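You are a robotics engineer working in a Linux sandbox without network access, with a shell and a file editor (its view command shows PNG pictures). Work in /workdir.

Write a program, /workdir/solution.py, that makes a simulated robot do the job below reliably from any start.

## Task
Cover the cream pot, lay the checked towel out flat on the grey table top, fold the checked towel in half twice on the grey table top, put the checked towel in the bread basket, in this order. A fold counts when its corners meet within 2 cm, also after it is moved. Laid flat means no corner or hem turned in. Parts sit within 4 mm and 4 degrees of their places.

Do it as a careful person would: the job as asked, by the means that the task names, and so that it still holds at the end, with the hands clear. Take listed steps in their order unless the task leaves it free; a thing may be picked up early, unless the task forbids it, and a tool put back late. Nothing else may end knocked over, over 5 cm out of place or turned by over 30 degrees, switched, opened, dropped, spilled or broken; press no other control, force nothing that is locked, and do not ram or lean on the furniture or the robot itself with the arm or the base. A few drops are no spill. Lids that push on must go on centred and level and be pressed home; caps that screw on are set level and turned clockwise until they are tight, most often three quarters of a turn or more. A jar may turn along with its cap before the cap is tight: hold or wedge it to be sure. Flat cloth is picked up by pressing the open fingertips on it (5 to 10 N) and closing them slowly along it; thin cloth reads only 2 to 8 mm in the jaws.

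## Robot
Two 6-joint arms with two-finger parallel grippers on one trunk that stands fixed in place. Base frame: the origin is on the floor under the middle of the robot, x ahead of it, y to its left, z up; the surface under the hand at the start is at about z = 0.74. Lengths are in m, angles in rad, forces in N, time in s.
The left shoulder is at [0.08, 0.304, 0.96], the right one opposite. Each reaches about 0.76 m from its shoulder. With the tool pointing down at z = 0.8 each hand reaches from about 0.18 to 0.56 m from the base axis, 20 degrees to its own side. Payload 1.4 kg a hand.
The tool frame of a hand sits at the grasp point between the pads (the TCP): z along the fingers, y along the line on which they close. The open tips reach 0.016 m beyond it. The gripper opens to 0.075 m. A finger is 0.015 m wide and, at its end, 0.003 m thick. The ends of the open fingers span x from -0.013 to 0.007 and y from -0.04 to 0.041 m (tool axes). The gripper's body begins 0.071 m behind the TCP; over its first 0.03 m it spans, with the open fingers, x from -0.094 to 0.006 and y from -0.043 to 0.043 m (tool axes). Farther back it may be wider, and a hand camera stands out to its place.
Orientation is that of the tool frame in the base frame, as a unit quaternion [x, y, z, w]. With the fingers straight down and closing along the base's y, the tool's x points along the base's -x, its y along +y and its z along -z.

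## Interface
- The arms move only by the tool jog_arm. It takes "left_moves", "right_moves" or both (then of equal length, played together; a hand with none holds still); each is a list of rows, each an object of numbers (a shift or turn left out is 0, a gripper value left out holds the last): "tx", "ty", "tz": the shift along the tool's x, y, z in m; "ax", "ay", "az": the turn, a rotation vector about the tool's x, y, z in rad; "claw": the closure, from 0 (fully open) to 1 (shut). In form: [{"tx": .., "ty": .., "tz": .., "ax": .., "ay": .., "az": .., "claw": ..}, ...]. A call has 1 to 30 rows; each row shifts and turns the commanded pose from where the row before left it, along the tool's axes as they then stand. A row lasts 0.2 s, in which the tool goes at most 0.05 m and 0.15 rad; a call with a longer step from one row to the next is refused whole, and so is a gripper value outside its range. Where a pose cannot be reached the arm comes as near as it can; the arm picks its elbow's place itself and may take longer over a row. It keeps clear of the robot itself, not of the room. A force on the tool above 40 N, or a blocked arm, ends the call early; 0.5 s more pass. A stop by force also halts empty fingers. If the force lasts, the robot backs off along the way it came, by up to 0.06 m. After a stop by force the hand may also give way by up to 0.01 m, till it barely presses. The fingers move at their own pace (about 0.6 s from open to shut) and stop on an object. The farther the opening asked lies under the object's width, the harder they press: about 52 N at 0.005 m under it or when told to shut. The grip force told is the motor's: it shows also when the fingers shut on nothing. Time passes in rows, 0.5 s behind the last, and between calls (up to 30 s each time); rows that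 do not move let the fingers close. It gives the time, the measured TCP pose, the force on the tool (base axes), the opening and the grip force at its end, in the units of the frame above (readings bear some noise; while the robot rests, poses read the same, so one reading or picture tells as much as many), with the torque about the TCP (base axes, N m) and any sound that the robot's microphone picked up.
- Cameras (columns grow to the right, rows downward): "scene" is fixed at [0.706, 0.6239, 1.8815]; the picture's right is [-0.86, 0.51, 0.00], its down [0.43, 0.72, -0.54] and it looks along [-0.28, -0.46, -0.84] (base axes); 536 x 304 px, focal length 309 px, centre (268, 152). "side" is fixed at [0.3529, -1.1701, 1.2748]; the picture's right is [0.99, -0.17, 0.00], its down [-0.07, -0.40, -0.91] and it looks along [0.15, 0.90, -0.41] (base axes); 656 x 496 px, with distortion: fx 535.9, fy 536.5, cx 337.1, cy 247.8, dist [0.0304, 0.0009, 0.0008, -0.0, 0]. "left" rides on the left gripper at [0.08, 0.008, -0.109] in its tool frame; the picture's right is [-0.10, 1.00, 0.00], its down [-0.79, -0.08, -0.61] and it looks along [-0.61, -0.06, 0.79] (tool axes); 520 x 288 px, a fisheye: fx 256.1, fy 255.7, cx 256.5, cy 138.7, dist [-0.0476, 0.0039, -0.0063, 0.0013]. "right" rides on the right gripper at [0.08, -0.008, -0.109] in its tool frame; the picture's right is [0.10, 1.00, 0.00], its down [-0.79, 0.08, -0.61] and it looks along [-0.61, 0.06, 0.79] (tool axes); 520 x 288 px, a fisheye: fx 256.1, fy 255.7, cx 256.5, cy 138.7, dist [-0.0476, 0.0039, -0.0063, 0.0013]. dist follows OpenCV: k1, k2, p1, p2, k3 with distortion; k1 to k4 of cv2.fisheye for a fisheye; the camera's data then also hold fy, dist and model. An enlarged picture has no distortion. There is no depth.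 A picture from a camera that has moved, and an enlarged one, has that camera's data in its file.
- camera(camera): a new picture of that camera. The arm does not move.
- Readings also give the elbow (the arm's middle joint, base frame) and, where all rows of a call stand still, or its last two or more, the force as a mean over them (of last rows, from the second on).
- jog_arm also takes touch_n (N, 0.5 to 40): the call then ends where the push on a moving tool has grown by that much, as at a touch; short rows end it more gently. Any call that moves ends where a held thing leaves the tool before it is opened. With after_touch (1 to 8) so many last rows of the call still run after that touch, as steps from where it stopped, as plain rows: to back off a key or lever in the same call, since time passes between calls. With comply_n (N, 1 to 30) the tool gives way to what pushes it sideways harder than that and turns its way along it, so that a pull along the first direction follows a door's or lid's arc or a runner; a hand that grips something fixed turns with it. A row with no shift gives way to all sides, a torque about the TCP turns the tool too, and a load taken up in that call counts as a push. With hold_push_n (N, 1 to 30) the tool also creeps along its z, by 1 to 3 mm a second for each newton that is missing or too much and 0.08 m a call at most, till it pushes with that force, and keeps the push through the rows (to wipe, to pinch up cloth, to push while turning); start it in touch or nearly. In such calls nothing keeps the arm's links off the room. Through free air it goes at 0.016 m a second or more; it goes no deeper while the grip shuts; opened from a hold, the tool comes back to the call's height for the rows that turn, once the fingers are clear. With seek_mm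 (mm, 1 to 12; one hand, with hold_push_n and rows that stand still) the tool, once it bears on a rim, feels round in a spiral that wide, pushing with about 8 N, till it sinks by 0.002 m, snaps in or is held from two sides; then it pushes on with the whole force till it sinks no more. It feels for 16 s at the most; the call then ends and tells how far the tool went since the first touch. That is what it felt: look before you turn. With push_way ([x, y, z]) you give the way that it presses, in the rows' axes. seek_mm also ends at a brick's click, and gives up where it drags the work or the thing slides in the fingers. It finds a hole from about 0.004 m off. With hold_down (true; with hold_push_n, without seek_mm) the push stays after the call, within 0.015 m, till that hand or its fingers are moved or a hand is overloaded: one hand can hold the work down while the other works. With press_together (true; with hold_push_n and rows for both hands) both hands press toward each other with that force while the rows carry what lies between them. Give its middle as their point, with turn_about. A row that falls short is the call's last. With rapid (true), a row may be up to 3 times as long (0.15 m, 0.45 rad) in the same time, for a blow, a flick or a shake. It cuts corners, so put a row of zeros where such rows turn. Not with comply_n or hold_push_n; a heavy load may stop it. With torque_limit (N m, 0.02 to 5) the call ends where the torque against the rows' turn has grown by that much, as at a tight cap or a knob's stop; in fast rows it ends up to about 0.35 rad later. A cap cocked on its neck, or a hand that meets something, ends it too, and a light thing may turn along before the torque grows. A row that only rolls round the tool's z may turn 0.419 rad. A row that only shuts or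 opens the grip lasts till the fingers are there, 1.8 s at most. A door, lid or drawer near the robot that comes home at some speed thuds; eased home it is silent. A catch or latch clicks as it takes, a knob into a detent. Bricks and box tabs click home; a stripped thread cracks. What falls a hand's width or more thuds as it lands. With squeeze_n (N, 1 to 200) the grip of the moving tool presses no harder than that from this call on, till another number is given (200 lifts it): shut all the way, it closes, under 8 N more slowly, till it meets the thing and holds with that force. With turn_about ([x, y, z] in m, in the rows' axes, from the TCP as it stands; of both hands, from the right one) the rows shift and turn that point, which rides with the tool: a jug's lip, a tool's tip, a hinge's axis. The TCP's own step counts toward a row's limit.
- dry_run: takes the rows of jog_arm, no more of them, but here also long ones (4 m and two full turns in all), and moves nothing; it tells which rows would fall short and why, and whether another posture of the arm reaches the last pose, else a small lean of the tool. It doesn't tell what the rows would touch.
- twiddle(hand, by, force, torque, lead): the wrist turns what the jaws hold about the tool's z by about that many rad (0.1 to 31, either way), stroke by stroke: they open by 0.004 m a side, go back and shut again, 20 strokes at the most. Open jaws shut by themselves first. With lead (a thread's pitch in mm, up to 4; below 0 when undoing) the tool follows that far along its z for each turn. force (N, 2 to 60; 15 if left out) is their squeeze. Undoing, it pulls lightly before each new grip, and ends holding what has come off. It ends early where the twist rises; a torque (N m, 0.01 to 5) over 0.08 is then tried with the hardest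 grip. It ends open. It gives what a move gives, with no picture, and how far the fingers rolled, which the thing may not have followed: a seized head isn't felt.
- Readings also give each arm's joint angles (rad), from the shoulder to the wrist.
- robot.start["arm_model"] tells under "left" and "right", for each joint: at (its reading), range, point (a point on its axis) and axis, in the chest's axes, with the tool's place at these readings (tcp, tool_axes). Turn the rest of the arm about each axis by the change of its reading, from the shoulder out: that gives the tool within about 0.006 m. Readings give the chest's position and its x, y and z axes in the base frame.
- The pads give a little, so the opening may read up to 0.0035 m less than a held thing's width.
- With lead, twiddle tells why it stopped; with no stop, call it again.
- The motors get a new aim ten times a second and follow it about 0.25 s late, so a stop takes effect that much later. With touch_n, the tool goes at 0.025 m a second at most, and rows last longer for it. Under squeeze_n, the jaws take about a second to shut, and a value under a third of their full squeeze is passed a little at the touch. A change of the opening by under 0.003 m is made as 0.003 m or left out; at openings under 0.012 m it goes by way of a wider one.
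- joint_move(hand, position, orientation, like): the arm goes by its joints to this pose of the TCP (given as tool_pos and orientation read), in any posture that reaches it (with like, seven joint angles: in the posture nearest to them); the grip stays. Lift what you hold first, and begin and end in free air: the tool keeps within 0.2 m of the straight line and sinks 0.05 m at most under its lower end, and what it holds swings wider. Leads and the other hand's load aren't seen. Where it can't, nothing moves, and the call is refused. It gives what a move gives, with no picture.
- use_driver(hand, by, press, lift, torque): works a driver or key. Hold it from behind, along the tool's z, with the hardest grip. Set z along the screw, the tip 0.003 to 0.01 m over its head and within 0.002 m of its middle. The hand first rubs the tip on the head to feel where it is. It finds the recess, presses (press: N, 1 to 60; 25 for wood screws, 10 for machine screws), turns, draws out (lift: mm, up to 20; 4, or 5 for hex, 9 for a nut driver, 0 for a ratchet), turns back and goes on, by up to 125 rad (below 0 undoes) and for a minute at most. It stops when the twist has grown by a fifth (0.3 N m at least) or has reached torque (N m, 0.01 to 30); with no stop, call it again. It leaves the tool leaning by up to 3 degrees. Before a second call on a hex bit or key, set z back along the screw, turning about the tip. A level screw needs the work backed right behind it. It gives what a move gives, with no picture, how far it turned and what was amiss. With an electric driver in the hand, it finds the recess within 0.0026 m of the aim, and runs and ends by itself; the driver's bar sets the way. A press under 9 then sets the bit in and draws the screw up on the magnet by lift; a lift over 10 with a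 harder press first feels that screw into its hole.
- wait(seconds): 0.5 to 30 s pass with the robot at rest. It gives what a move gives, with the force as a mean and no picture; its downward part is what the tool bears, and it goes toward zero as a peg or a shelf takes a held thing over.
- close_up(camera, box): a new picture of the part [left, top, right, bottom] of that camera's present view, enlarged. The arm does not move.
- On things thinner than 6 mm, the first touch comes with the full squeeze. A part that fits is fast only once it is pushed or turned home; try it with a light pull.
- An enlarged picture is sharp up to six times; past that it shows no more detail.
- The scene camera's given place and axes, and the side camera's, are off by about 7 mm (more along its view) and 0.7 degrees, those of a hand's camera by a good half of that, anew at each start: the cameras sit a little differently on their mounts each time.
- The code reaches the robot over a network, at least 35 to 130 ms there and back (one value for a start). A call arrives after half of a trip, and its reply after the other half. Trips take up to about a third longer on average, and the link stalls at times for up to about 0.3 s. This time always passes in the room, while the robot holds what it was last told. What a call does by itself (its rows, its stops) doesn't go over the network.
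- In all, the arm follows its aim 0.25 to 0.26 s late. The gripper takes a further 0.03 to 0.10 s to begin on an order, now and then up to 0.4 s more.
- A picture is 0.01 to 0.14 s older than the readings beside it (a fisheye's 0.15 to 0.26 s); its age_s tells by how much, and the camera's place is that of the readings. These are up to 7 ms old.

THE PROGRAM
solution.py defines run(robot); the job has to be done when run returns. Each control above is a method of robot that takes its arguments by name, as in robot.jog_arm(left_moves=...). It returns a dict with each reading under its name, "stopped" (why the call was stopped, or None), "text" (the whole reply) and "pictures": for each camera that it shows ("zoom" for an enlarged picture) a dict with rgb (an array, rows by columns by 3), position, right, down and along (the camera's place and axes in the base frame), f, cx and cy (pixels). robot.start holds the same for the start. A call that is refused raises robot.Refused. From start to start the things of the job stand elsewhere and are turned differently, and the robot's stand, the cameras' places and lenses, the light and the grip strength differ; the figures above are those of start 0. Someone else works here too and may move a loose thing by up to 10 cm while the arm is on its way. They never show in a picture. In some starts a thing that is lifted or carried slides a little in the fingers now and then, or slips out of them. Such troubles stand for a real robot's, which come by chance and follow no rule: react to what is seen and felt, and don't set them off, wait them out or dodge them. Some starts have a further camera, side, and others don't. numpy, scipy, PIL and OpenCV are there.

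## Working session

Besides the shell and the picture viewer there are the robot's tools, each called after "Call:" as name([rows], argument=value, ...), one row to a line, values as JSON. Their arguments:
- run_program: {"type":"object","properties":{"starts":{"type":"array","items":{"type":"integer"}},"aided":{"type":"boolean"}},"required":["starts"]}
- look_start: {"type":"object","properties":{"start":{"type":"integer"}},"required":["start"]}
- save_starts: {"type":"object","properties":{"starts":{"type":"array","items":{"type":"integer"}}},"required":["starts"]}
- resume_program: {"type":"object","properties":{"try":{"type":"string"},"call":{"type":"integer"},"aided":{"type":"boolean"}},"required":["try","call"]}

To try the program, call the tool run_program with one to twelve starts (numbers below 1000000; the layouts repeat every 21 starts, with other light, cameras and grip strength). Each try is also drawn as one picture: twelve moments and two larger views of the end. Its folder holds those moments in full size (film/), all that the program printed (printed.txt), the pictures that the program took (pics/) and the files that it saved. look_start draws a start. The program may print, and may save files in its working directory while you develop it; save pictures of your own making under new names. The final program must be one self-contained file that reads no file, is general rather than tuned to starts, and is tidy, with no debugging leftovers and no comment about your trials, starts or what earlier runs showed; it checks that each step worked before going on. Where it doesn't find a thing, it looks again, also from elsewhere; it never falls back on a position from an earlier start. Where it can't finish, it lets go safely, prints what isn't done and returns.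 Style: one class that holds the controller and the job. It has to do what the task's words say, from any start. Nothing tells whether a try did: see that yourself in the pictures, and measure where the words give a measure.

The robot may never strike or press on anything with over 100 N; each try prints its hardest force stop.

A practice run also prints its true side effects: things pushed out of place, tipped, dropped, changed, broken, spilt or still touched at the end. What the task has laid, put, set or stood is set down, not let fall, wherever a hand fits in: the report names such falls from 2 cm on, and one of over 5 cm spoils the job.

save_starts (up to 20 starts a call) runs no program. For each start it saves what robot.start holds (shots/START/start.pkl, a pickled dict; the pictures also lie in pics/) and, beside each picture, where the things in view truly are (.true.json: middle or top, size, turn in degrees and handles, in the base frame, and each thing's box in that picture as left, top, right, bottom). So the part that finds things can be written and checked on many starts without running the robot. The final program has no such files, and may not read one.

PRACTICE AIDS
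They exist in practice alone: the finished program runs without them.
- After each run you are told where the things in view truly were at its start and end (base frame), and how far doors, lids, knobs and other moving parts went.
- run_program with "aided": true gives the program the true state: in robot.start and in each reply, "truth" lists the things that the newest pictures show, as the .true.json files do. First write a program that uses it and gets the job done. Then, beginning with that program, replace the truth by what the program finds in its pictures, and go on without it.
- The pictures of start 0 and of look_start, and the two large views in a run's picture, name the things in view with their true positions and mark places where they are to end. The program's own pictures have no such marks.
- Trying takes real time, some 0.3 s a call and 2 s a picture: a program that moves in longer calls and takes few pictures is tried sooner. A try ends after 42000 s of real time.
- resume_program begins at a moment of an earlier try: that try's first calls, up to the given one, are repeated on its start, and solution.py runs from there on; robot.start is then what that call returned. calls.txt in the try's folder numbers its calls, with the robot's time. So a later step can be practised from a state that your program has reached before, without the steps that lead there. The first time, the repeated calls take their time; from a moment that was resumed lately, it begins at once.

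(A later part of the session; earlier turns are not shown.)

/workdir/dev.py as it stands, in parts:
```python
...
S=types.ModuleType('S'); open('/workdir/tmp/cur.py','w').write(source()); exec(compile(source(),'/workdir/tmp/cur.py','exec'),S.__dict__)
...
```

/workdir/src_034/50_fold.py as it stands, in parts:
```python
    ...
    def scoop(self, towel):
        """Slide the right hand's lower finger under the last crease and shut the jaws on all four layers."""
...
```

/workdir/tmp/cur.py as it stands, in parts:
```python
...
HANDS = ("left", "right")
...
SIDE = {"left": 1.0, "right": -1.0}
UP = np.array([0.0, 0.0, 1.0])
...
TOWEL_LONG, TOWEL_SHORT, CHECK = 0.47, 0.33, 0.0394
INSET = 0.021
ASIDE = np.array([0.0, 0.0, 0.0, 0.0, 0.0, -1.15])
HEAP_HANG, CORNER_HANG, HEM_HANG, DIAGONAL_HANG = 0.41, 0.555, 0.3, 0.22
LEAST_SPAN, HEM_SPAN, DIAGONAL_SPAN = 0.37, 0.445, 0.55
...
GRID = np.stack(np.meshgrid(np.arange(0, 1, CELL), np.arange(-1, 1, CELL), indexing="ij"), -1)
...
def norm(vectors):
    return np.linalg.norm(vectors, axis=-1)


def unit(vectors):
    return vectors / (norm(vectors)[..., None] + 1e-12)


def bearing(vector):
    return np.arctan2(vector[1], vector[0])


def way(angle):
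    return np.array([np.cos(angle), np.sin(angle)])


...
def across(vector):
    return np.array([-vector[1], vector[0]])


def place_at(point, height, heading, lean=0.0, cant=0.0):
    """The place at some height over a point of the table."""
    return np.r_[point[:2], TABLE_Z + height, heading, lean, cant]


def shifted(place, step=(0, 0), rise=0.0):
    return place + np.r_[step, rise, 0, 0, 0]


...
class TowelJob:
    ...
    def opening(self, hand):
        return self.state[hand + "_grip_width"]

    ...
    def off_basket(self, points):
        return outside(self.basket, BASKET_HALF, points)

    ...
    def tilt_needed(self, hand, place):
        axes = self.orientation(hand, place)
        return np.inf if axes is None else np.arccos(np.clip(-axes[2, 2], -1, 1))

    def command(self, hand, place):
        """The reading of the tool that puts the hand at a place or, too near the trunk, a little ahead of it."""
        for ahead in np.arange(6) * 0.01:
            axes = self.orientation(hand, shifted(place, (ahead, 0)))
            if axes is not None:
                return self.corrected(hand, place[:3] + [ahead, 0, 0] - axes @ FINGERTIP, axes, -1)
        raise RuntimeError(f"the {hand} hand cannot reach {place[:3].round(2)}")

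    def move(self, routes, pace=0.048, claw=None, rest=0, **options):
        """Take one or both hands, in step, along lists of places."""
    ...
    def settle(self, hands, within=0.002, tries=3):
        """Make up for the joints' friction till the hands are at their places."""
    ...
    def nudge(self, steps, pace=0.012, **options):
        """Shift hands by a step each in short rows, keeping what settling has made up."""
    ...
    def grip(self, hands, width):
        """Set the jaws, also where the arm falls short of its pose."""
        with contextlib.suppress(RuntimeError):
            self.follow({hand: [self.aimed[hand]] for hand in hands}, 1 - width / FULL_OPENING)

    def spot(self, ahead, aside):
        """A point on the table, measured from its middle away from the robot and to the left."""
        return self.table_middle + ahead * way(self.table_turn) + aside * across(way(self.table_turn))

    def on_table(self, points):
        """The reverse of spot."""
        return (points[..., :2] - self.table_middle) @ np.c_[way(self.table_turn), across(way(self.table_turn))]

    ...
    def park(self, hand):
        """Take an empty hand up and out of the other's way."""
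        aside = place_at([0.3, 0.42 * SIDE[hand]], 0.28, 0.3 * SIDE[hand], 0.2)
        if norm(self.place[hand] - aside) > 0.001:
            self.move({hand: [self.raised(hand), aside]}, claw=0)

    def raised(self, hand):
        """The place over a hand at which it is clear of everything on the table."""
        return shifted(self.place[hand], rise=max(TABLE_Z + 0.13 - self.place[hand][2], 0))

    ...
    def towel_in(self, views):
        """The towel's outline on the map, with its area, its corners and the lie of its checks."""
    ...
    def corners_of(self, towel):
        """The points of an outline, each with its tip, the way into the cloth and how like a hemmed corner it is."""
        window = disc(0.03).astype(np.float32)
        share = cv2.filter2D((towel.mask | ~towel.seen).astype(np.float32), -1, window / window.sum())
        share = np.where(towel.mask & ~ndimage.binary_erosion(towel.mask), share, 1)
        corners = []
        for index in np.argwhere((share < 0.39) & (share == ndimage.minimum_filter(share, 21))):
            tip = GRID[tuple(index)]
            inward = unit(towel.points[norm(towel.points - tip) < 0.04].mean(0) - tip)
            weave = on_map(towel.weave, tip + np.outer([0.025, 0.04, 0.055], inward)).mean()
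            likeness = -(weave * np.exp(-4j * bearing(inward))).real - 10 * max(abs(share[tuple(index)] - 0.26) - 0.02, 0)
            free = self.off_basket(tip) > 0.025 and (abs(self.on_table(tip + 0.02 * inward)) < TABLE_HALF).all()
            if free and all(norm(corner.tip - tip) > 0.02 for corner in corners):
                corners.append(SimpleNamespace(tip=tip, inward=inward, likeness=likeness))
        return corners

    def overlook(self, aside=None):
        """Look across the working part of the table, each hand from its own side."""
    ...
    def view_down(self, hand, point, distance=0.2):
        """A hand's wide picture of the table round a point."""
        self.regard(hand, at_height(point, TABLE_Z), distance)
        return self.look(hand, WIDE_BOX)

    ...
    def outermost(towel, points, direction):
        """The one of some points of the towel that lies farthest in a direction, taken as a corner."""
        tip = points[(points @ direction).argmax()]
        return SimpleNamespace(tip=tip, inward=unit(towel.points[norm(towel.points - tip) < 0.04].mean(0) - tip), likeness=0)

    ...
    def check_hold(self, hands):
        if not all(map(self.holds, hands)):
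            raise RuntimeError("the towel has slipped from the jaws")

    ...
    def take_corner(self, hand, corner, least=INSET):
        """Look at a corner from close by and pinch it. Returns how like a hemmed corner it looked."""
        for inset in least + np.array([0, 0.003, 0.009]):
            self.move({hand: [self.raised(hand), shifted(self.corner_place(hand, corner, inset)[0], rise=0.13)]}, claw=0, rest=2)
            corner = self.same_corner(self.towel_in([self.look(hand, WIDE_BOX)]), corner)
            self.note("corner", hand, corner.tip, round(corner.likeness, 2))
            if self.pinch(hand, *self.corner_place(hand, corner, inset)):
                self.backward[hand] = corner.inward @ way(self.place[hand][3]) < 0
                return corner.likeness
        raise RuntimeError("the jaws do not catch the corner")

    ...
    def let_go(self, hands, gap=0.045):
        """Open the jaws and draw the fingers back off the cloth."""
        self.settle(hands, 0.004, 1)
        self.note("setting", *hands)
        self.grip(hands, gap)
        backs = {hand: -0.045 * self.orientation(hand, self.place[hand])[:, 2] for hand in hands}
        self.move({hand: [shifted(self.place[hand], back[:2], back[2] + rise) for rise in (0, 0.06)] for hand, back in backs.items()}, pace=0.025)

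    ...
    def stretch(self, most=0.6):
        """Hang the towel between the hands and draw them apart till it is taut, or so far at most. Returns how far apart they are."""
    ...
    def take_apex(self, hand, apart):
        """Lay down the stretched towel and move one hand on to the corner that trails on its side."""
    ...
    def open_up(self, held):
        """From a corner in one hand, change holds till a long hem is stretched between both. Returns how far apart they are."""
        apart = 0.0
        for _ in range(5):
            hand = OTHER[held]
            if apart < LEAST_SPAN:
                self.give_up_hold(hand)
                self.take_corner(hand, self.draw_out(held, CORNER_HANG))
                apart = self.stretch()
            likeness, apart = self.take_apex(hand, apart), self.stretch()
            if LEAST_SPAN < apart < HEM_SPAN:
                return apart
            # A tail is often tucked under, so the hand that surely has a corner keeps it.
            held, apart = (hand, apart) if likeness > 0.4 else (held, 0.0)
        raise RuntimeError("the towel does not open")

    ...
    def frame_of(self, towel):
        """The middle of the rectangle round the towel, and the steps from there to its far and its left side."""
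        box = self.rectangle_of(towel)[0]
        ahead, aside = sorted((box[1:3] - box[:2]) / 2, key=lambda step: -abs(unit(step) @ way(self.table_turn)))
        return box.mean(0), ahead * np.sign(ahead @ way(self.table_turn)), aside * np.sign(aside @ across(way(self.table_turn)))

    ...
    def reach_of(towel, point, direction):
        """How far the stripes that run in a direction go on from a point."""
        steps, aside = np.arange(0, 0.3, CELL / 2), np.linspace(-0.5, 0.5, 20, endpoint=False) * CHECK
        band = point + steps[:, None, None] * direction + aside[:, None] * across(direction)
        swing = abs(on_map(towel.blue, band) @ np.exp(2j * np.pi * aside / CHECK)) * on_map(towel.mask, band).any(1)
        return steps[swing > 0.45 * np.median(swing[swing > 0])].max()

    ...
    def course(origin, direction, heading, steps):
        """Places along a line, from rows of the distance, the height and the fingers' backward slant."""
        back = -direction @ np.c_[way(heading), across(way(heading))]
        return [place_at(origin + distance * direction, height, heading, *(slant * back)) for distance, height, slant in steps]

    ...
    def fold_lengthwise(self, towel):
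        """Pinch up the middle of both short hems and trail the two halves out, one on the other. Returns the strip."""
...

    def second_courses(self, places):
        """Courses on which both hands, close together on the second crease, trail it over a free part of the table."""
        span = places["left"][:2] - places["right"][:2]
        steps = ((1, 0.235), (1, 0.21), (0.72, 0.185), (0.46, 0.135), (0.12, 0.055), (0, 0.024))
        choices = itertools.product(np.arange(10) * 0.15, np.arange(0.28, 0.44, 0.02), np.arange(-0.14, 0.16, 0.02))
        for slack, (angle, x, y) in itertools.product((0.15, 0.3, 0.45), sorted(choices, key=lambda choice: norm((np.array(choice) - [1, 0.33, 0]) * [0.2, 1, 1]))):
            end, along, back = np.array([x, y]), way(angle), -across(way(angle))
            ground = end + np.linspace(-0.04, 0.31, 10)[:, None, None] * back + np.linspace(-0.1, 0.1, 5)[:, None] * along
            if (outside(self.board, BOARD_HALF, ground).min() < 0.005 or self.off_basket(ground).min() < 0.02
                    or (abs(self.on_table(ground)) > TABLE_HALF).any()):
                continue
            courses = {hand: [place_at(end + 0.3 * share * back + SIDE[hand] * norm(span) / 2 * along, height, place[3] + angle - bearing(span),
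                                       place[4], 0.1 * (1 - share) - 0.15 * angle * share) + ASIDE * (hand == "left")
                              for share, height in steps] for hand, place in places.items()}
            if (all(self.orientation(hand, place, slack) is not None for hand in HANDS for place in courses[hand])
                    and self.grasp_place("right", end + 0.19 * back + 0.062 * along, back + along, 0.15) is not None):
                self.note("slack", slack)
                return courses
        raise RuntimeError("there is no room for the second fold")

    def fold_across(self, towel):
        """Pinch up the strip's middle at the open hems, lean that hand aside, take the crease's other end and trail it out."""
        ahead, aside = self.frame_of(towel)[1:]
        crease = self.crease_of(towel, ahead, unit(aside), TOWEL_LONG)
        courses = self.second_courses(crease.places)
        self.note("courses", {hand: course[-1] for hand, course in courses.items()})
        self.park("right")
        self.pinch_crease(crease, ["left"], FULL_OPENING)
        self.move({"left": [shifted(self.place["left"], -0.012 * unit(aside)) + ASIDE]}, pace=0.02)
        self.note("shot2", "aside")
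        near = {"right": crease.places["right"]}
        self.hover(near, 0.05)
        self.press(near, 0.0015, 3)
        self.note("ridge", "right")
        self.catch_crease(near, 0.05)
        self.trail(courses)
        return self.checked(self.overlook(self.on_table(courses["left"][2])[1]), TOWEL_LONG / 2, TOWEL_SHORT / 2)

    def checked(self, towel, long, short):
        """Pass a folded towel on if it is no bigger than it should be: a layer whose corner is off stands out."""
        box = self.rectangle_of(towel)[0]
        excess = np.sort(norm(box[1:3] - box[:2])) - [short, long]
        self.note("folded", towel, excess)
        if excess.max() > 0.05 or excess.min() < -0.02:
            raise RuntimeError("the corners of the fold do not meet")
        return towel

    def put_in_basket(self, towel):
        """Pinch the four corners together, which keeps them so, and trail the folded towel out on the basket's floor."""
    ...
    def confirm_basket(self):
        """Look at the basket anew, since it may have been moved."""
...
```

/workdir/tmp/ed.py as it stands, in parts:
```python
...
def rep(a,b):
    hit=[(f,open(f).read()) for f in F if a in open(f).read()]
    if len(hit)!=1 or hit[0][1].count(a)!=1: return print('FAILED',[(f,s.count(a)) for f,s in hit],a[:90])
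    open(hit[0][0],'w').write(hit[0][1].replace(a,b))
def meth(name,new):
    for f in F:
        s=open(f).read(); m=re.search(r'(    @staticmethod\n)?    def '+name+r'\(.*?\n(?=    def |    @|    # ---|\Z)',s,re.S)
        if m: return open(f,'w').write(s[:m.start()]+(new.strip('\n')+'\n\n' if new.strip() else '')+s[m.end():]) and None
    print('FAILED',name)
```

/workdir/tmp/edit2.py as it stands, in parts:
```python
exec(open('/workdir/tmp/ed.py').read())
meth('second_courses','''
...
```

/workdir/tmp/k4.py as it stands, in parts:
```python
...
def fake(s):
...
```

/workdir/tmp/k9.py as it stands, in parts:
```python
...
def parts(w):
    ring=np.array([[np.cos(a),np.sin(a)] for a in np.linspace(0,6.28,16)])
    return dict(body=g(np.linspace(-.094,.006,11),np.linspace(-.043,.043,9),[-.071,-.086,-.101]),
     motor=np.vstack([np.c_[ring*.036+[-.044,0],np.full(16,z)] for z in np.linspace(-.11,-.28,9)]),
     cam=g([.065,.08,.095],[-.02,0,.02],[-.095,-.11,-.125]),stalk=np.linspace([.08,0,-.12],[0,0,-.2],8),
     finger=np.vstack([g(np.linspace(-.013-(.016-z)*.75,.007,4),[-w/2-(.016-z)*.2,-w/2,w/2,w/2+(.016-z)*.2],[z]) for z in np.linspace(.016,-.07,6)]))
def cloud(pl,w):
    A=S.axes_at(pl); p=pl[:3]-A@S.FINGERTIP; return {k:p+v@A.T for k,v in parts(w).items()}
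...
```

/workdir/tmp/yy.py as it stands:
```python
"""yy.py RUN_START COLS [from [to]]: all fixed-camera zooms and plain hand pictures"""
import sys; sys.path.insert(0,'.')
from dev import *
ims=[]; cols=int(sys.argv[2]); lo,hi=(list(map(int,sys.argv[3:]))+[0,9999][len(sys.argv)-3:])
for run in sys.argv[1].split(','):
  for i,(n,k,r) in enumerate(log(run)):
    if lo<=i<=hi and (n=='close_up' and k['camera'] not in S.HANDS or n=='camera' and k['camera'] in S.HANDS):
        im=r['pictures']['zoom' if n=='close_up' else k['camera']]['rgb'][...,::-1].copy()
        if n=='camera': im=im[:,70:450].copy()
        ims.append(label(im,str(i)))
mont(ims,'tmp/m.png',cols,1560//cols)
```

View /workdir/tmp/m.png

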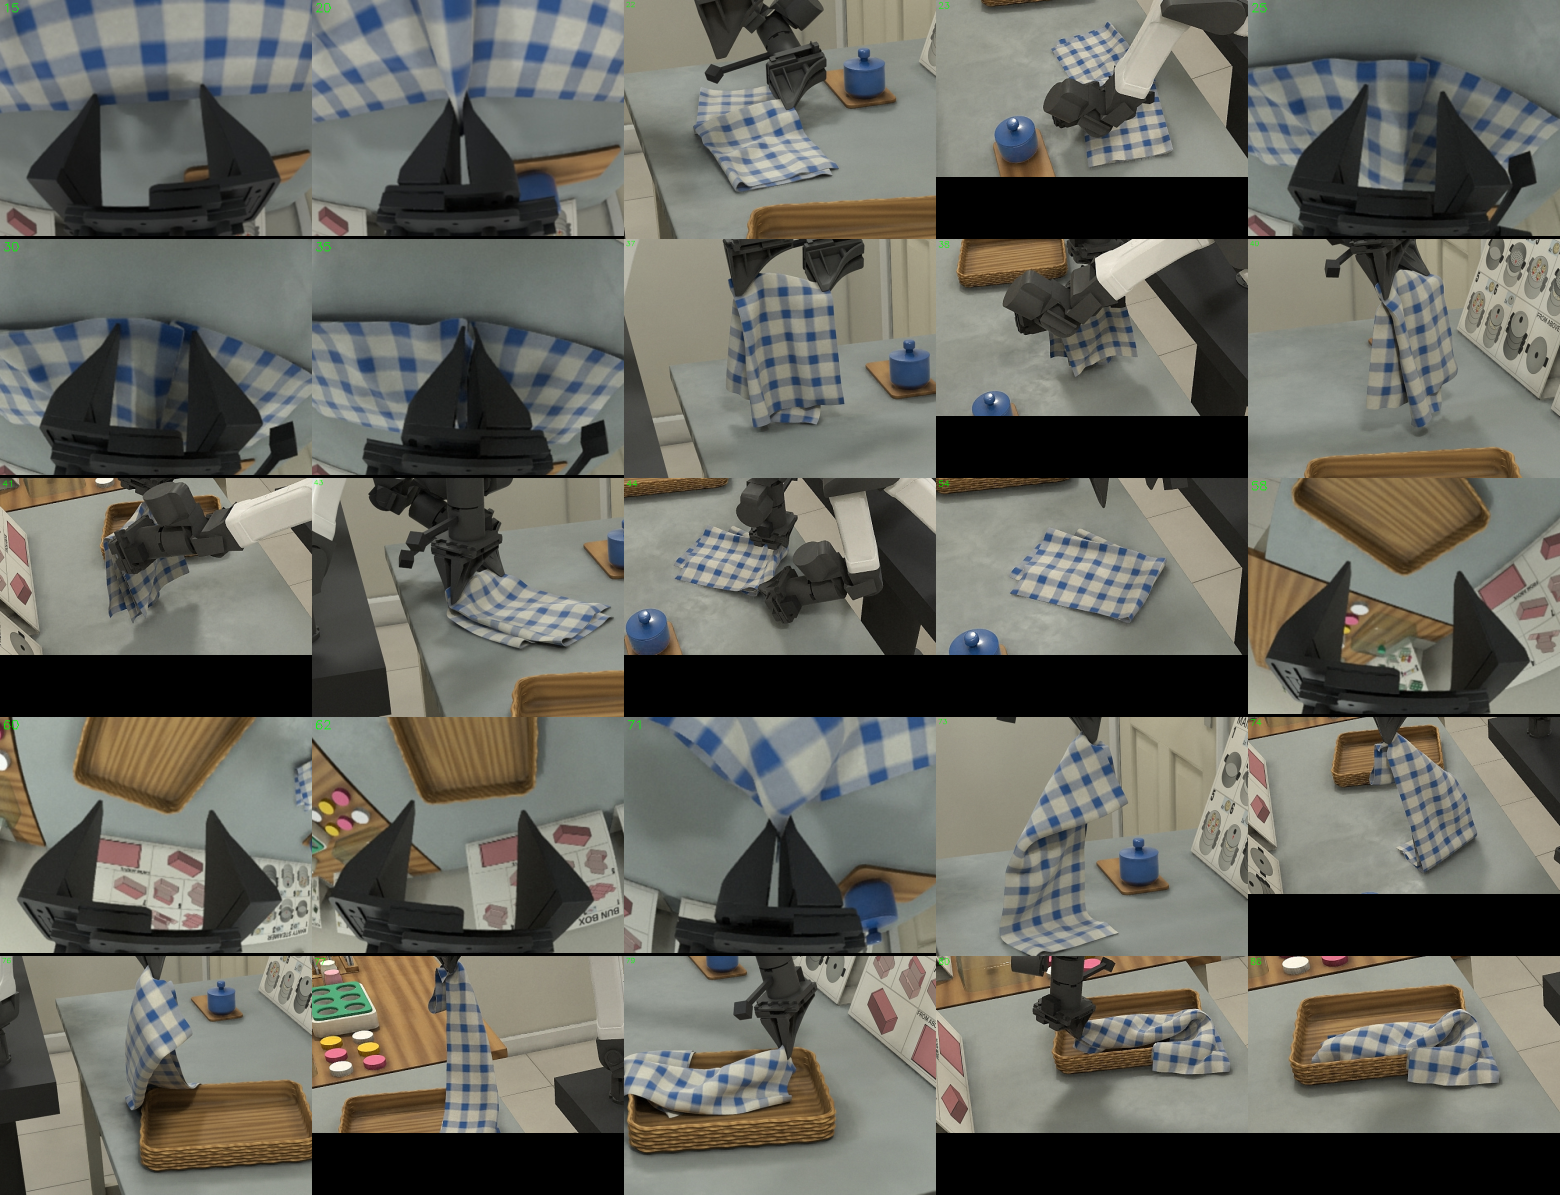

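```bash
cd /workdir
sed -n '/def scoop/,/def confirm_basket/p' src_034/50_fold.py; OMP_NUM_THREADS=1 python3 tmp/yy.py 034_start107 5 296 345; grep -n "" runs/034_start107/out.txt | tail -32 | cut -c1-220
```

```text
    def scoop(self, towel):
        """Slide the right hand's lower finger under the last crease and shut the jaws on all four layers."""
        middle, ahead, aside = self.frame_of(towel)
        inward = unit(aside)
        crease = middle - inward * self.reach_of(towel, middle, -inward)
        start = place_at(crease - 0.003 * inward - 0.018 * unit(ahead), 0.018, bearing(ahead), 0, 1.1)
        self.move({"right": [self.raised("right"), shifted(start, rise=0.1), shifted(start, rise=0.02)]}, claw=0.47)
        self.settle(["right"], 0.0025, 2)
        self.nudge({"right": -0.026 * UP})
        self.nudge({"right": np.r_[0.052 * inward, 0]}, 0.005, touch_n=18)
        self.grip(["right"], 0)
        self.note("scooped", self.opening("right"))
        self.move({"right": [shifted(self.place["right"], rise=0.06), place_at(crease + 0.09 * inward, 0.15, start[3])]}, pace=0.025)

    def put_in_basket(self, towel):
        """Take the folded towel by its crease and draw it over the basket's far rim onto its floor."""
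        self.park("left")
        self.confirm_basket()
        self.scoop(towel)
        along = way(self.basket[2])
        steps = ((-0.04, 0.25, 0), (-0.04, 0.21, 0), (0.03, 0.198, 0.1), (0.095, 0.158, 0.3), (0.135, 0.1, 0.4), (0.16, 0.07, 0.4), (0.222, 0.03, 0.4))
        self.trail({"right": self.course(self.basket[:2] + BASKET_HALF[0] * along, -along, self.basket[2] - np.pi / 2, steps)}, 0.03)
        towel = self.checked(self.towel_in([self.view_down("right", self.basket, 0.22)]), TOWEL_LONG / 2, TOWEL_SHORT / 2)
        self.note("in basket", self.off_basket(towel.points).max())
        if self.off_basket(towel.points).max() > 0.01:
            raise RuntimeError("the towel does not lie in the basket")

    def confirm_basket(self):
118:[269 438s 3910r] pinched {'left': 0.0028, 'right': 0.0028}
119:[271 438s 3915r] RIDGE [0.0028, 0.0028] [array([0.453, 0.328, 0.748]), array([ 0.449, -0.114,  0.744])]
120:[271 438s 3915r]  towel [[0.316, -0.13, 0.741], [0.314, 0.345, 0.741], [0.61, 0.351, 0.743], [0.607, -0.121, 0.741]] 0.91 0.766
121:[273 442s 3998r] shot2 hangs
122:[274 442s 4000r]  towel [[0.591, -0.229, 0.769], [0.599, 0.244, 0.774], [0.616, 0.245, 0.773], [0.593, -0.22, 0.768]] 0.13 0.939
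123:[276 447s 4073r] setting left right
124:[276 447s 4073r] left [0.36  0.221 0.761]
125:[276 447s 4073r] right [ 0.358 -0.22   0.762]
126:[284 457s 4114r] FOLDED 0.53 [12.5 13.9] GAP [[-7, -4, -1], [-5, -3, -3], [0, -474, 2], [-2, 473, 0]]
127:[292 472s 4151r] aim [1, 0, 0, 0, -1, 2, 2]
128:[298 479s 4179r] misses {'left': np.float64(-1.1)}
129:[301 484s 4285r] pinched {'left': 0.0036}
130:[302 484s 4288r] RIDGE [0.0036] [array([0.47 , 0.002, 0.757])]
131:[302 484s 4288r]  towel [[0.528, -0.196, 0.745], [0.528, 0.201, 0.743], [0.534, 0.203, 0.746], [0.534, -0.191, 0.745]] 0.43 0.798
132:[305 492s 4388r] shot2 hangs
133:[306 492s 4390r]  towel [[0.512, 0.467, 0.82], [0.513, 0.491, 0.821], [0.536, 0.489, 0.838], [0.518, 0.452, 0.834]] 0.07 1.051
134:[308 500s 4519r] setting left
135:[308 500s 4519r] left [0.498 0.08  0.764]
136:[316 509s 4585r] FOLDED 0.265 [13.1 10.6] GAP [[-7, 4, 1], [-9, 1, -1], [7, -2, -8], [-5, 5, 10]]
137:[328 526s 4633r] basket [ 0.473 -0.501 -0.09 ] True
138:[328 526s 4633r]   ERR [-9.999 -4.748  0.827]
139:[333 536s 4700r] scooped 0.0036
140:[336 547s 4861r] shot2 hangs
141:[337 547s 4863r]  towel [[0.633, -0.56, 0.814], [0.656, -0.568, 0.817], [0.642, -0.584, 0.829], [0.621, -0.557, 0.812]] 0.09 1.046
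142:[339 553s 4986r] setting right
143:[339 553s 4986r] right [ 0.405 -0.493  0.77 ]
144:[343 558s 5030r] FOLDED 0.276 [13.4 17.5] GAP [[42, -20, 0], [6, 14, 0], [-3, -7, -6], [39, -27, 6]]
145:[344 558s 5031r] in basket -0.018306495365801367
146:[351 569s 5061r] inspected [0.677 0.134 0.798 0.    0.   ] [ 0.679  0.135  0.802  0.005 -0.023] 1 1.0
147:[351 569s 5061r]   TRUE [0.685, 0.13, 0.775] [0.687, 0.131, 0.814] 0
148:[352 572s 5069r] DONE
149:[352 572s 5069r] end
```

View /workdir/tmp/m.png

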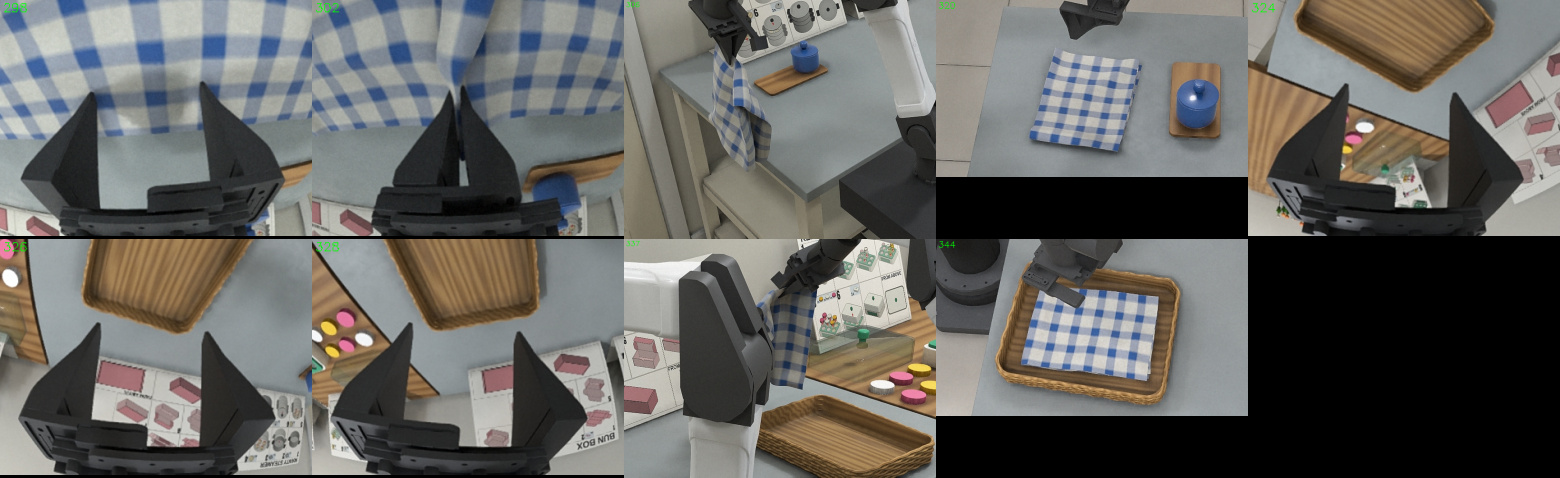

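```bash
cd /workdir
cp -r src src_038; cat > tmp/k11.py <<'E'
import sys; sys.path.insert(0,'tmp')
from k9 import *
def gap2(L,Rr,wl,wr):
    a,b=cloud(L,wl),cloud(Rr,wr); return min((round(cdist(a[i],b[j]).min()*1000),i[:3],j[:3]) for i in a for j in b)
def sl(p,h,hd,s): return S.place_at(p,h,hd,*(np.array(s)@np.c_[S.way(hd),S.across(S.way(hd))]))
for hd in (.79,.4,1.1):
  for s in ((0,.7),(0,.9),(.3,.7),(.5,.5),(.3,.9)):
    R_=sl([.32,-.22],.03,hd,s)
    print(hd,s,[[gap2(S.place_at([.45,-.22],h,-.79,ll),R_,.058,.008) for h in (.06,0)] for ll in (.35,.65)],'low',round((min(cloud(R_,.003)[k][:,2].min() for k in('body','cam'))-.74)*1000),'x',round(cloud(R_,.003)['cam'][:,0].min(),3))
print()
for a in (-.4,0,.4,.7):
  for c in (.55,.7):
    for f in (0,.2):
      print(a,c,f,gap2(sl([.45,0],.1,a,(0,-c)),sl([.32,0],.1,-a,(f,c)),.004,.008),gap2(sl([.45,0],.1,a,(0,-c)),sl([.32,0],.1,-a,(f,c)),.045,.045))
E
OMP_NUM_THREADS=1 python3 tmp/k11.py; sed -n '/def regard/,/^    def [a-z_]*(/p' src/20_camera.py src/25_things.py; cat tmp/k4.py | head -40
```

```text
0.79 (0, 0.7) [[(4, 'fin', 'bod'), (3, 'bod', 'bod')], [(2, 'fin', 'bod'), (5, 'bod', 'bod')]] low 64 x 0.241
0.79 (0, 0.9) [[(16, 'fin', 'bod'), (10, 'bod', 'bod')], [(17, 'fin', 'bod'), (8, 'fin', 'bod')]] low 37 x 0.241
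0.79 (0.3, 0.7) [[(26, 'fin', 'bod'), (36, 'mot', 'bod')], [(25, 'fin', 'bod'), (29, 'bod', 'bod')]] low 46 x 0.211
0.79 (0.5, 0.5) [[(34, 'bod', 'bod'), (49, 'mot', 'bod')], [(32, 'bod', 'bod'), (40, 'mot', 'bod')]] low 55 x 0.192
0.79 (0.3, 0.9) [[(39, 'fin', 'bod'), (42, 'bod', 'bod')], [(41, 'fin', 'bod'), (41, 'bod', 'bod')]] low 20 x 0.215
0.4 (0, 0.7) [[(3, 'bod', 'bod'), (7, 'bod', 'bod')], [(5, 'bod', 'bod'), (5, 'bod', 'bod')]] low 70 x 0.227
0.4 (0, 0.9) [[(12, 'bod', 'bod'), (16, 'bod', 'bod')], [(11, 'fin', 'bod'), (14, 'bod', 'bod')]] low 52 x 0.227
0.4 (0.3, 0.7) [[(28, 'fin', 'bod'), (38, 'bod', 'bod')], [(25, 'bod', 'bod'), (32, 'mot', 'bod')]] low 55 x 0.195
0.4 (0.5, 0.5) [[(41, 'bod', 'bod'), (51, 'bod', 'fin')], [(32, 'bod', 'bod'), (36, 'mot', 'bod')]] low 54 x 0.176
0.4 (0.3, 0.9) [[(42, 'fin', 'bod'), (47, 'bod', 'bod')], [(41, 'fin', 'bod'), (43, 'fin', 'fin')]] low 33 x 0.197
1.1 (0, 0.7) [[(6, 'bod', 'bod'), (12, 'mot', 'bod')], [(1, 'bod', 'bod'), (7, 'bod', 'bod')]] low 56 x 0.26
1.1 (0, 0.9) [[(15, 'bod', 'bod'), (19, 'bod', 'bod')], [(13, 'fin', 'bod'), (10, 'bod', 'bod')]] low 28 x 0.26
1.1 (0.3, 0.7) [[(26, 'bod', 'bod'), (42, 'mot', 'bod')], [(24, 'bod', 'bod'), (32, 'mot', 'bod')]] low 46 x 0.232
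1.1 (0.5, 0.5) [[(46, 'bod', 'bod'), (60, 'mot', 'bod')], [(30, 'bod', 'bod'), (36, 'mot', 'bod')]] low 54 x 0.212
1.1 (0.3, 0.9) [[(40, 'fin', 'bod'), (51, 'mot', 'bod')], [(38, 'fin', 'bod'), (47, 'bod', 'bod')]] low 18 x 0.236

-0.4 0.55 0 (31, 'bod', 'bod') (31, 'bod', 'bod')
-0.4 0.55 0.2 (53, 'bod', 'bod') (53, 'bod', 'bod')
-0.4 0.7 0 (50, 'bod', 'bod') (50, 'bod', 'bod')
-0.4 0.7 0.2 (72, 'bod', 'bod') (72, 'bod', 'bod')
0 0.55 0 (35, 'bod', 'bod') (35, 'bod', 'bod')
0 0.55 0.2 (53, 'cam', 'bod') (52, 'cam', 'fin')
0 0.7 0 (55, 'bod', 'bod') (52, 'fin', 'bod')
0 0.7 0.2 (75, 'bod', 'bod') (74, 'cam', 'fin')
0.4 0.55 0 (46, 'cam', 'bod') (46, 'cam', 'bod')
0.4 0.55 0.2 (52, 'cam', 'bod') (52, 'cam', 'bod')
0.4 0.7 0 (71, 'cam', 'bod') (67, 'fin', 'bod')
0.4 0.7 0.2 (78, 'cam', 'bod') (78, 'cam', 'bod')
0.7 0.55 0 (49, 'cam', 'bod') (49, 'cam', 'bod')
0.7 0.55 0.2 (59, 'cam', 'bod') (59, 'cam', 'bod')
0.7 0.7 0 (74, 'cam', 'bod') (74, 'cam', 'bod')
0.7 0.7 0.2 (82, 'cam', 'bod') (82, 'cam', 'bod')
    def regard(self, hand, point, distance, swing=0.0):
        """Point the fingers at something from a distance, so that the camera sees it clear of them."""
        for lean in np.arange(0, 1, 0.05):
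            place = np.r_[point[:3], bearing(point[:2] - SHOULDER[hand][:2]) + swing, lean, 0]
            place[:3] -= distance * axes_at(place)[:, 2]
            if self.orientation(hand, place, 0.1) is not None:
                break
        self.move({hand: [self.raised(hand), place]}, claw=0, rest=2)

    @staticmethod
    def gripper_in(views):
"""kinematic walk-through of the stations with a fake robot"""
import sys,traceback; sys.path.insert(0,'.')
from dev import *
L=log('014_start2'); N=types.SimpleNamespace
def fake(s):
    J=job(L[0][2]); th=truth(s); T=th['grey table top']; B=th['basket']; J.table_middle=np.array(T['top'][:2]); J.table_turn=np.radians(T['yaw']+90)
    J.basket=np.r_[B['top'][:2],np.radians(B['yaw']+90)]; a=J.basket[2]-J.table_turn; J.basket_edge=J.on_table(J.basket)[1]+abs(np.sin(a))*0.15+np.cos(a)*0.1175; J.centre=np.clip(J.on_table(np.array([.4,0]))[1],0.29,0.345); J.board_edge=.003; J.board=np.r_[J.spot(.05,.355),J.table_turn]; J.lane=max(-.17,J.abreast(.35)); J.inset2=.04; J.pot=np.r_[J.spot(.05,.305),.803,0,0]; J.lid=J.pot.copy()
    J.jumps=[]
    def follow(paths,claw=None,**k):
        for h,p in paths.items():
            for a,b in zip([J.aimed[h]]+p[:-1],p):
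                j=S.norm(S.turn_between(a[1],b[1])); 
                if j>0.45 and len(p)>2: J.jumps.append((traceback.extract_stack()[-3].name,h,round(j,2),b[0].round(2).tolist()))
            J.aimed[h]=p[-1]
        if k.get('rapid'): J.rap=[(np.diff([q[0] for q in p],axis=0)*1000).round().tolist() for p in paths.values()]
    J.follow=follow; J.settle=lambda *a,**k:None; J.holds=lambda h:True; J.note=lambda *a:None; J.look=lambda *a:None; J.fingertips=lambda h:J.place[h][:3].copy()
    return J
if __name__=='__main__':
  for s in map(int,sys.argv[1:]) if sys.argv[1:] else (0,1,2,4,6,12,13,14,15):
    J=fake(s); C=lambda x,y,a:N(tip=J.spot(x,y),inward=S.way(a),likeness=1)
    def rectangle(x0,x1,y0,y1):
        T_=J.on_table(S.GRID); m=(T_[...,0]>x0)&(T_[...,0]<x1)&(T_[...,1]>y0)&(T_[...,1]<y1)
        return N(mask=m,points=S.GRID[m],weave=m*1j,corners=[C(x1,y1,-2.36),C(x1,y0,2.36),C(x0,y1,-.78),C(x0,y0,.78)])
    c=J.centre; flat=rectangle(-.338,-.008,c-.235,c+.235); bad=[]
    def t(name,seen,f):
        J.towel_in=lambda v:seen() if callable(seen) else seen; J.place={h:S.place_at([0.3,.3*S.SIDE[h]],.28,0) for h in S.HANDS}; J.aimed={h:J.command(h,J.place[h]) for h in S.HANDS}
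        try: return f()
        except (RuntimeError,ValueError) as e:
            fr=[q.name for q in traceback.extract_tb(e.__traceback__)][2:]; bad.append(f'{name}/{"/".join(q for q in fr if q not in("move","<listcomp>","command"))}: {str(e)[4:].replace(" hand cannot reach","")}')
    heap=rectangle(-.24,-.06,.35,.53); t('look',flat,lambda:J.overlook()); t('look2',flat,lambda:J.overlook(c-.35))
    J.same_corner=lambda t,c:c
    for A in S.HANDS:
        def tail(l):
            y=J.on_table(J.place[A])[1]; return rectangle(-.19,-.15,*sorted((y,y-S.SIDE[A]*l)))
        t('heap'+A,lambda:tail(.3),lambda:(J.take_corner(S.OTHER[A],(J.draw_out(A,S.HEAP_HANG),J.set_down(A))[0])))
        J.backward={h:0 for h in S.HANDS}
        t('rope'+A,lambda:tail(.44),lambda:(J.take_corner(S.OTHER[A],J.draw_out(A,S.CORNER_HANG)),J.stretch()))
    t('heap',heap,lambda:J.take_heap('left',heap))
    near=rectangle(max(-.338,.19-J.table_middle[0]),-.008,c-.235,c+.235)
    for far in (0,1): t(f'spread{far}',near,lambda:(J.take_hem(N(corners=dict(zip(S.HANDS,near.corners[2-2*far:])))),J.stretch(),J.spread(.445,far,False)))
```

```bash
cd /workdir && cat tmp/ed.py; cat > /tmp/e.py <<'E'
exec(open('/workdir/tmp/ed.py').read())
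rep("ASIDE = np.array([0.0, 0.0, 0.0, 0.0, 0.0, -1.15])\n","")
rep('''def shifted(place''','''def slanted(point, height, heading, slant):
    """The place at which the fingers slant by so much along the base's x and y."""
    return place_at(point, height, heading, *(slant @ np.c_[way(heading), across(way(heading))]))


def shifted(place''')
rep('''"""Look at a corner from close by and pinch it. Returns how like a hemmed corner it looked."""''','''"""Look at a corner from close by and pinch it. Returns the corner as it looked."""''')
rep("return corner.likeness\n","return corner\n")
rep("likeness, apart = self.take_apex(hand, apart), self.stretch()","likeness, apart = self.take_apex(hand, apart).likeness, self.stretch()")
meth('second_courses','')
meth('fold_across','''    def fold_across(self, towel):
        """Take the strip's right end by both corners and turn it over onto the left end. Returns the packet."""
        middle, ahead, aside = self.frame_of(towel)
        self.park("right")
        end = self.towel_in([self.view_down("left", middle + 0.8 * aside)])
        self.park("left")
        ahead, aside = unit(ahead), unit(aside)
        slants, courses = {"left": -0.6 * aside, "right": 0.15 * ahead + 0.65 * aside}, {}
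        for hand in ("right", "left"):
            outward = SIDE[hand] * ahead
            corner = self.take_corner(hand, self.outermost(towel, towel.points, outward - aside), 0.024)
            start, heading = self.place[hand][:2].copy(), self.place[hand][3]
            goal = self.outermost(end, end.points, outward + aside).tip - norm(start - corner.tip) * unit(outward + aside) - 0.003 * aside
            self.note("goal", hand, corner.tip, start, self.outermost(end, end.points, outward + aside).tip, goal)
            turned = bearing(ahead) + 0.5 * SIDE[hand]
            courses[hand] = [slanted(start + share * (goal - start), height, heading + share * (turned - heading), slants[hand])
                             for share, height in ((0.08, 0.09), (0.27, 0.15), (0.5, 0.17), (0.72, 0.13), (0.9, 0.06), (1, 0.03))]
            if hand == "right":
                self.move({hand: [slanted(start, 0.03, heading, 0.3 * ahead + 0.9 * aside)]}, pace=0.03)
        self.note("shot2", "held")
        self.move({hand: course[:3] for hand, course in courses.items()}, pace=0.025)
        self.note("shot2", "up")
        self.move({hand: course[3:] for hand, course in courses.items()}, pace=0.025, rest=1)
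        self.check_hold(HANDS)
        self.note("shot2", "down")
        self.let_go(HANDS)
        return self.checked(self.overlook(self.on_table(middle + 0.12 * aside)[1]), TOWEL_LONG / 2, TOWEL_SHORT / 2)
''')
meth('put_in_basket','''    def scoop(self, towel):
        """Slide the right hand's lower finger under the last crease and shut the jaws on all four layers."""
        middle, ahead, aside = self.frame_of(towel)
        inward = unit(aside)
        crease = middle - inward * self.reach_of(towel, middle, -inward)
        start = place_at(crease - 0.003 * inward - 0.004 * unit(ahead), 0.018, bearing(ahead), 0, 1.1)
        self.move({"right": [self.raised("right"), shifted(start, rise=0.1), shifted(start, rise=0.02)]}, claw=0.47)
        self.settle(["right"], 0.0025, 2)
        self.nudge({"right": -0.026 * UP})
        self.nudge({"right": np.r_[0.052 * inward, 0]}, 0.005, touch_n=18)
        self.grip(["right"], 0)
        self.note("scooped", self.opening("right"))
        self.check_hold(["right"])
        self.move({"right": [place_at(crease, 0.07, start[3], 0, 0.8)]}, pace=0.025)

    def put_in_basket(self, towel):
        """Draw the packet by its crease in a bend over the basket's rim, so that its corners trail all the way."""
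        self.park("left")
        self.confirm_basket()
        self.scoop(towel)
        along = way(self.basket[2])
        course = [place_at(self.basket[:2] + ahead * along + aside * across(along), height, self.basket[2] + heading, 0, cant)
                  for ahead, aside, height, heading, cant in
                  ((0.12, 0.26, 0.12, 0.3, 0.4), (0.165, 0.12, 0.14, 0.1, 0.3), (0.165, 0, 0.15, -0.4, 0.3), (0.11, -0.06, 0.15, -1.1, 0.4),
                   (0.02, -0.04, 0.11, -1.6, 0.5), (-0.07, 0, 0.03, -1.57, 0.4))]
        for part in (course[:2], course[2:4], course[4:]):
            self.move({"right": part}, pace=0.025)
            self.note("shot2", "drawn")
        self.check_hold(["right"])
        self.let_go(["right"], 0.03)
        towel = self.checked(self.towel_in([self.view_down("right", self.basket, 0.22)]), TOWEL_LONG / 2, TOWEL_SHORT / 2)
        self.note("in basket", self.off_basket(towel.points).max())
        if self.off_basket(towel.points).max() > 0.01:
            raise RuntimeError("the towel does not lie in the basket")
''')
rep("""        back = -direction @ np.c_[way(heading), across(way(heading))]
        return [place_at(origin + distance * direction, height, heading, *(slant * back)) for distance, height, slant in steps]""","""        return [slanted(origin + distance * direction, height, heading, -slant * direction) for distance, height, slant in steps]""")
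E
python3 /tmp/e.py; cat > tmp/k7.py <<'E'
import sys,traceback,time; sys.path.insert(0,'.'); sys.path.insert(0,'tmp')
from k4 import *
from k9 import parts
from scipy.spatial.distance import cdist
body=np.vstack([v[::2] for v in parts(.04).values()])
for s in map(int,sys.argv[1:]) if sys.argv[1:] else [k for k in range(21) if k!=3]:
    J=fake(s); bad=[]; info=[]
    def rect(m,u,a,b):
        d=S.GRID-m; k=(abs(d@u)<a)&(abs(d@S.across(u))<b); return N(seen=k|True,blue=0,area=1,mask=k,points=S.GRID[k],weave=k*1j,corners=[],colours=np.zeros(3))
    def t(name,seen,f):
        J.towel_in=lambda v:seen; J.place={h:S.place_at([0.3,.3*S.SIDE[h]],.28,0) for h in S.HANDS}; J.aimed={h:J.command(h,J.place[h]) for h in S.HANDS}
        try: return f()
        except (RuntimeError,ValueError) as e:
            fr=[q.name for q in traceback.extract_tb(e.__traceback__)][2:]; bad.append(f'{name}/{"/".join(q for q in fr if q not in("move","<listcomp>","command"))}: {str(e)}')
    J.same_corner=lambda t,c:c
    J.reach_of=lambda t,p,d:((t.points-p)[abs((t.points-p)@S.across(d))<.02]@d).max(); J.level=lambda h:0; J.phase_of=lambda *a:np.exp(1.33j); J.mapped=lambda *a:(0,True); J.blueness=lambda v:0; J.checked=lambda t,*a:t; J.find_basket=lambda v:True
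    J.last=None; fo=J.follow; J.gap=9; J.marks={}
    def note(*a):
        if a[0] in('setting','pinched'): J.marks.setdefault(a[0],[]).append({h:(J.place[h].copy(),J.tilt_needed(h,J.place[h])) for h in (a[1:] if a[0]=='setting' else a[1])})
    J.note=note
    def follow(paths,claw=None,**k):
        for i in range(len(next(iter(paths.values())))):
            P=[(lambda p:p[0]+body@p[1].T)(paths[h][i] if h in paths else J.aimed[h]) for h in S.HANDS]; J.gap=min(J.gap,cdist(*P).min())
        fo(paths,claw,**k)
    J.follow=follow; u=S.way(J.table_turn)
    flat=rect(J.spot(-.173,J.centre),u,.165,.236); t('f1',flat,lambda:J.fold_lengthwise(flat))
    e=J.marks['setting'][0]; m=(e['left'][0]+e['right'][0])[:2]/2+.058*u
    if os.environ.get('M'): m=np.array(eval(os.environ['M']))
    strip=rect(m,u,.086,.24); J.gap=9; J.marks={}; t('f2',strip,lambda:J.fold_across(strip)); gap=J.gap
    info+=['strip',m.round(3),'pinch',[(h[0],p[0][[0,1,3,4]].round(2).tolist()) for d in J.marks.get('pinched',[]) for h,p in d.items()],'end tilt',[round(float(p[1]),2) for d in J.marks.get('setting',[]) for p in d.values()],'gap',round(gap,3)]
    pack=rect(m+.118*S.across(u),u,.086,.122); t('basket',pack,lambda:J.put_in_basket(pack))
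    print(s,J.table_middle.round(3),*info,*[b for b in bad if 'does not lie in the b' not in b],sorted(set(map(str,J.jumps)))[:3],flush=True)
E
export OMP_NUM_THREADS=1; M="[.388,.003]" python3 tmp/k7.py 1;  python3 tmp/k7.py 1 0 4 2 15 6 14 2>&1 | cut -c1-330
```

```text
"""rep(old,new), meth(name,new): edit whichever src part holds it; failures are printed, not raised"""
import glob,re
F=sorted(glob.glob('/workdir/src/[0-9]*.py'))
def rep(a,b):
    hit=[(f,open(f).read()) for f in F if a in open(f).read()]
    if len(hit)!=1 or hit[0][1].count(a)!=1: return print('FAILED',[(f,s.count(a)) for f,s in hit],a[:90])
    open(hit[0][0],'w').write(hit[0][1].replace(a,b))
def meth(name,new):
    for f in F:
        s=open(f).read(); m=re.search(r'(    @staticmethod\n)?    def '+name+r'\(.*?\n(?=    def |    @|    # ---|\Z)',s,re.S)
        if m: return open(f,'w').write(s[:m.start()]+(new.strip('\n')+'\n\n' if new.strip() else '')+s[m.end():]) and None
    print('FAILED',name)
1 [ 0.585 -0.225] strip [0.388 0.003] pinch [('r', [0.32, -0.22, 0.79, 0.0]), ('l', [0.46, -0.22, -0.79, 0.75])] end tilt [0.6, 0.67] gap 0.042 []
1 [ 0.585 -0.225] strip [0.393 0.05 ] pinch [('r', [0.32, -0.17, 0.79, 0.0]), ('l', [0.46, -0.17, -0.79, 0.65])] end tilt [0.6, 0.67] gap 0.043 []
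0 [ 0.485 -0.025] strip [0.348 0.067] pinch [('r', [0.28, -0.16, 0.78, 0.0]), ('l', [0.41, -0.16, -0.78, 0.45])] end tilt [0.6, 0.65] gap 0.02 []
4 [ 0.535 -0.375] strip [ 0.348 -0.045] pinch [('r', [0.28, -0.27, 0.78, 0.0]), ('l', [0.41, -0.27, -0.78, 0.85])] end tilt [0.6, 0.65] gap 0.038 []
2 [ 0.635 -0.175] strip [0.443 0.05 ] pinch [('r', [0.37, -0.17, 0.79, 0.0]), ('l', [0.51, -0.17, -0.79, 0.75])] end tilt [0.6, 0.67] gap 0.043 []
15 [ 0.485 -0.125] strip [0.348 0.05 ] pinch [('r', [0.28, -0.17, 0.78, 0.0]), ('l', [0.41, -0.17, -0.78, 0.5])] end tilt [0.6, 0.65] gap 0.031 []
6 [ 0.585 -0.125] strip [0.393 0.06 ] pinch [('r', [0.32, -0.16, 0.79, 0.0]), ('l', [0.46, -0.16, -0.79, 0.6])] end tilt [0.6, 0.67] gap 0.044 []
14 [ 0.585 -0.025] strip [0.393 0.089] pinch [('r', [0.32, -0.13, 0.79, 0.0]), ('l', [0.46, -0.13, -0.79, 0.5])] end tilt [0.6, 0.67] gap 0.01 []
```

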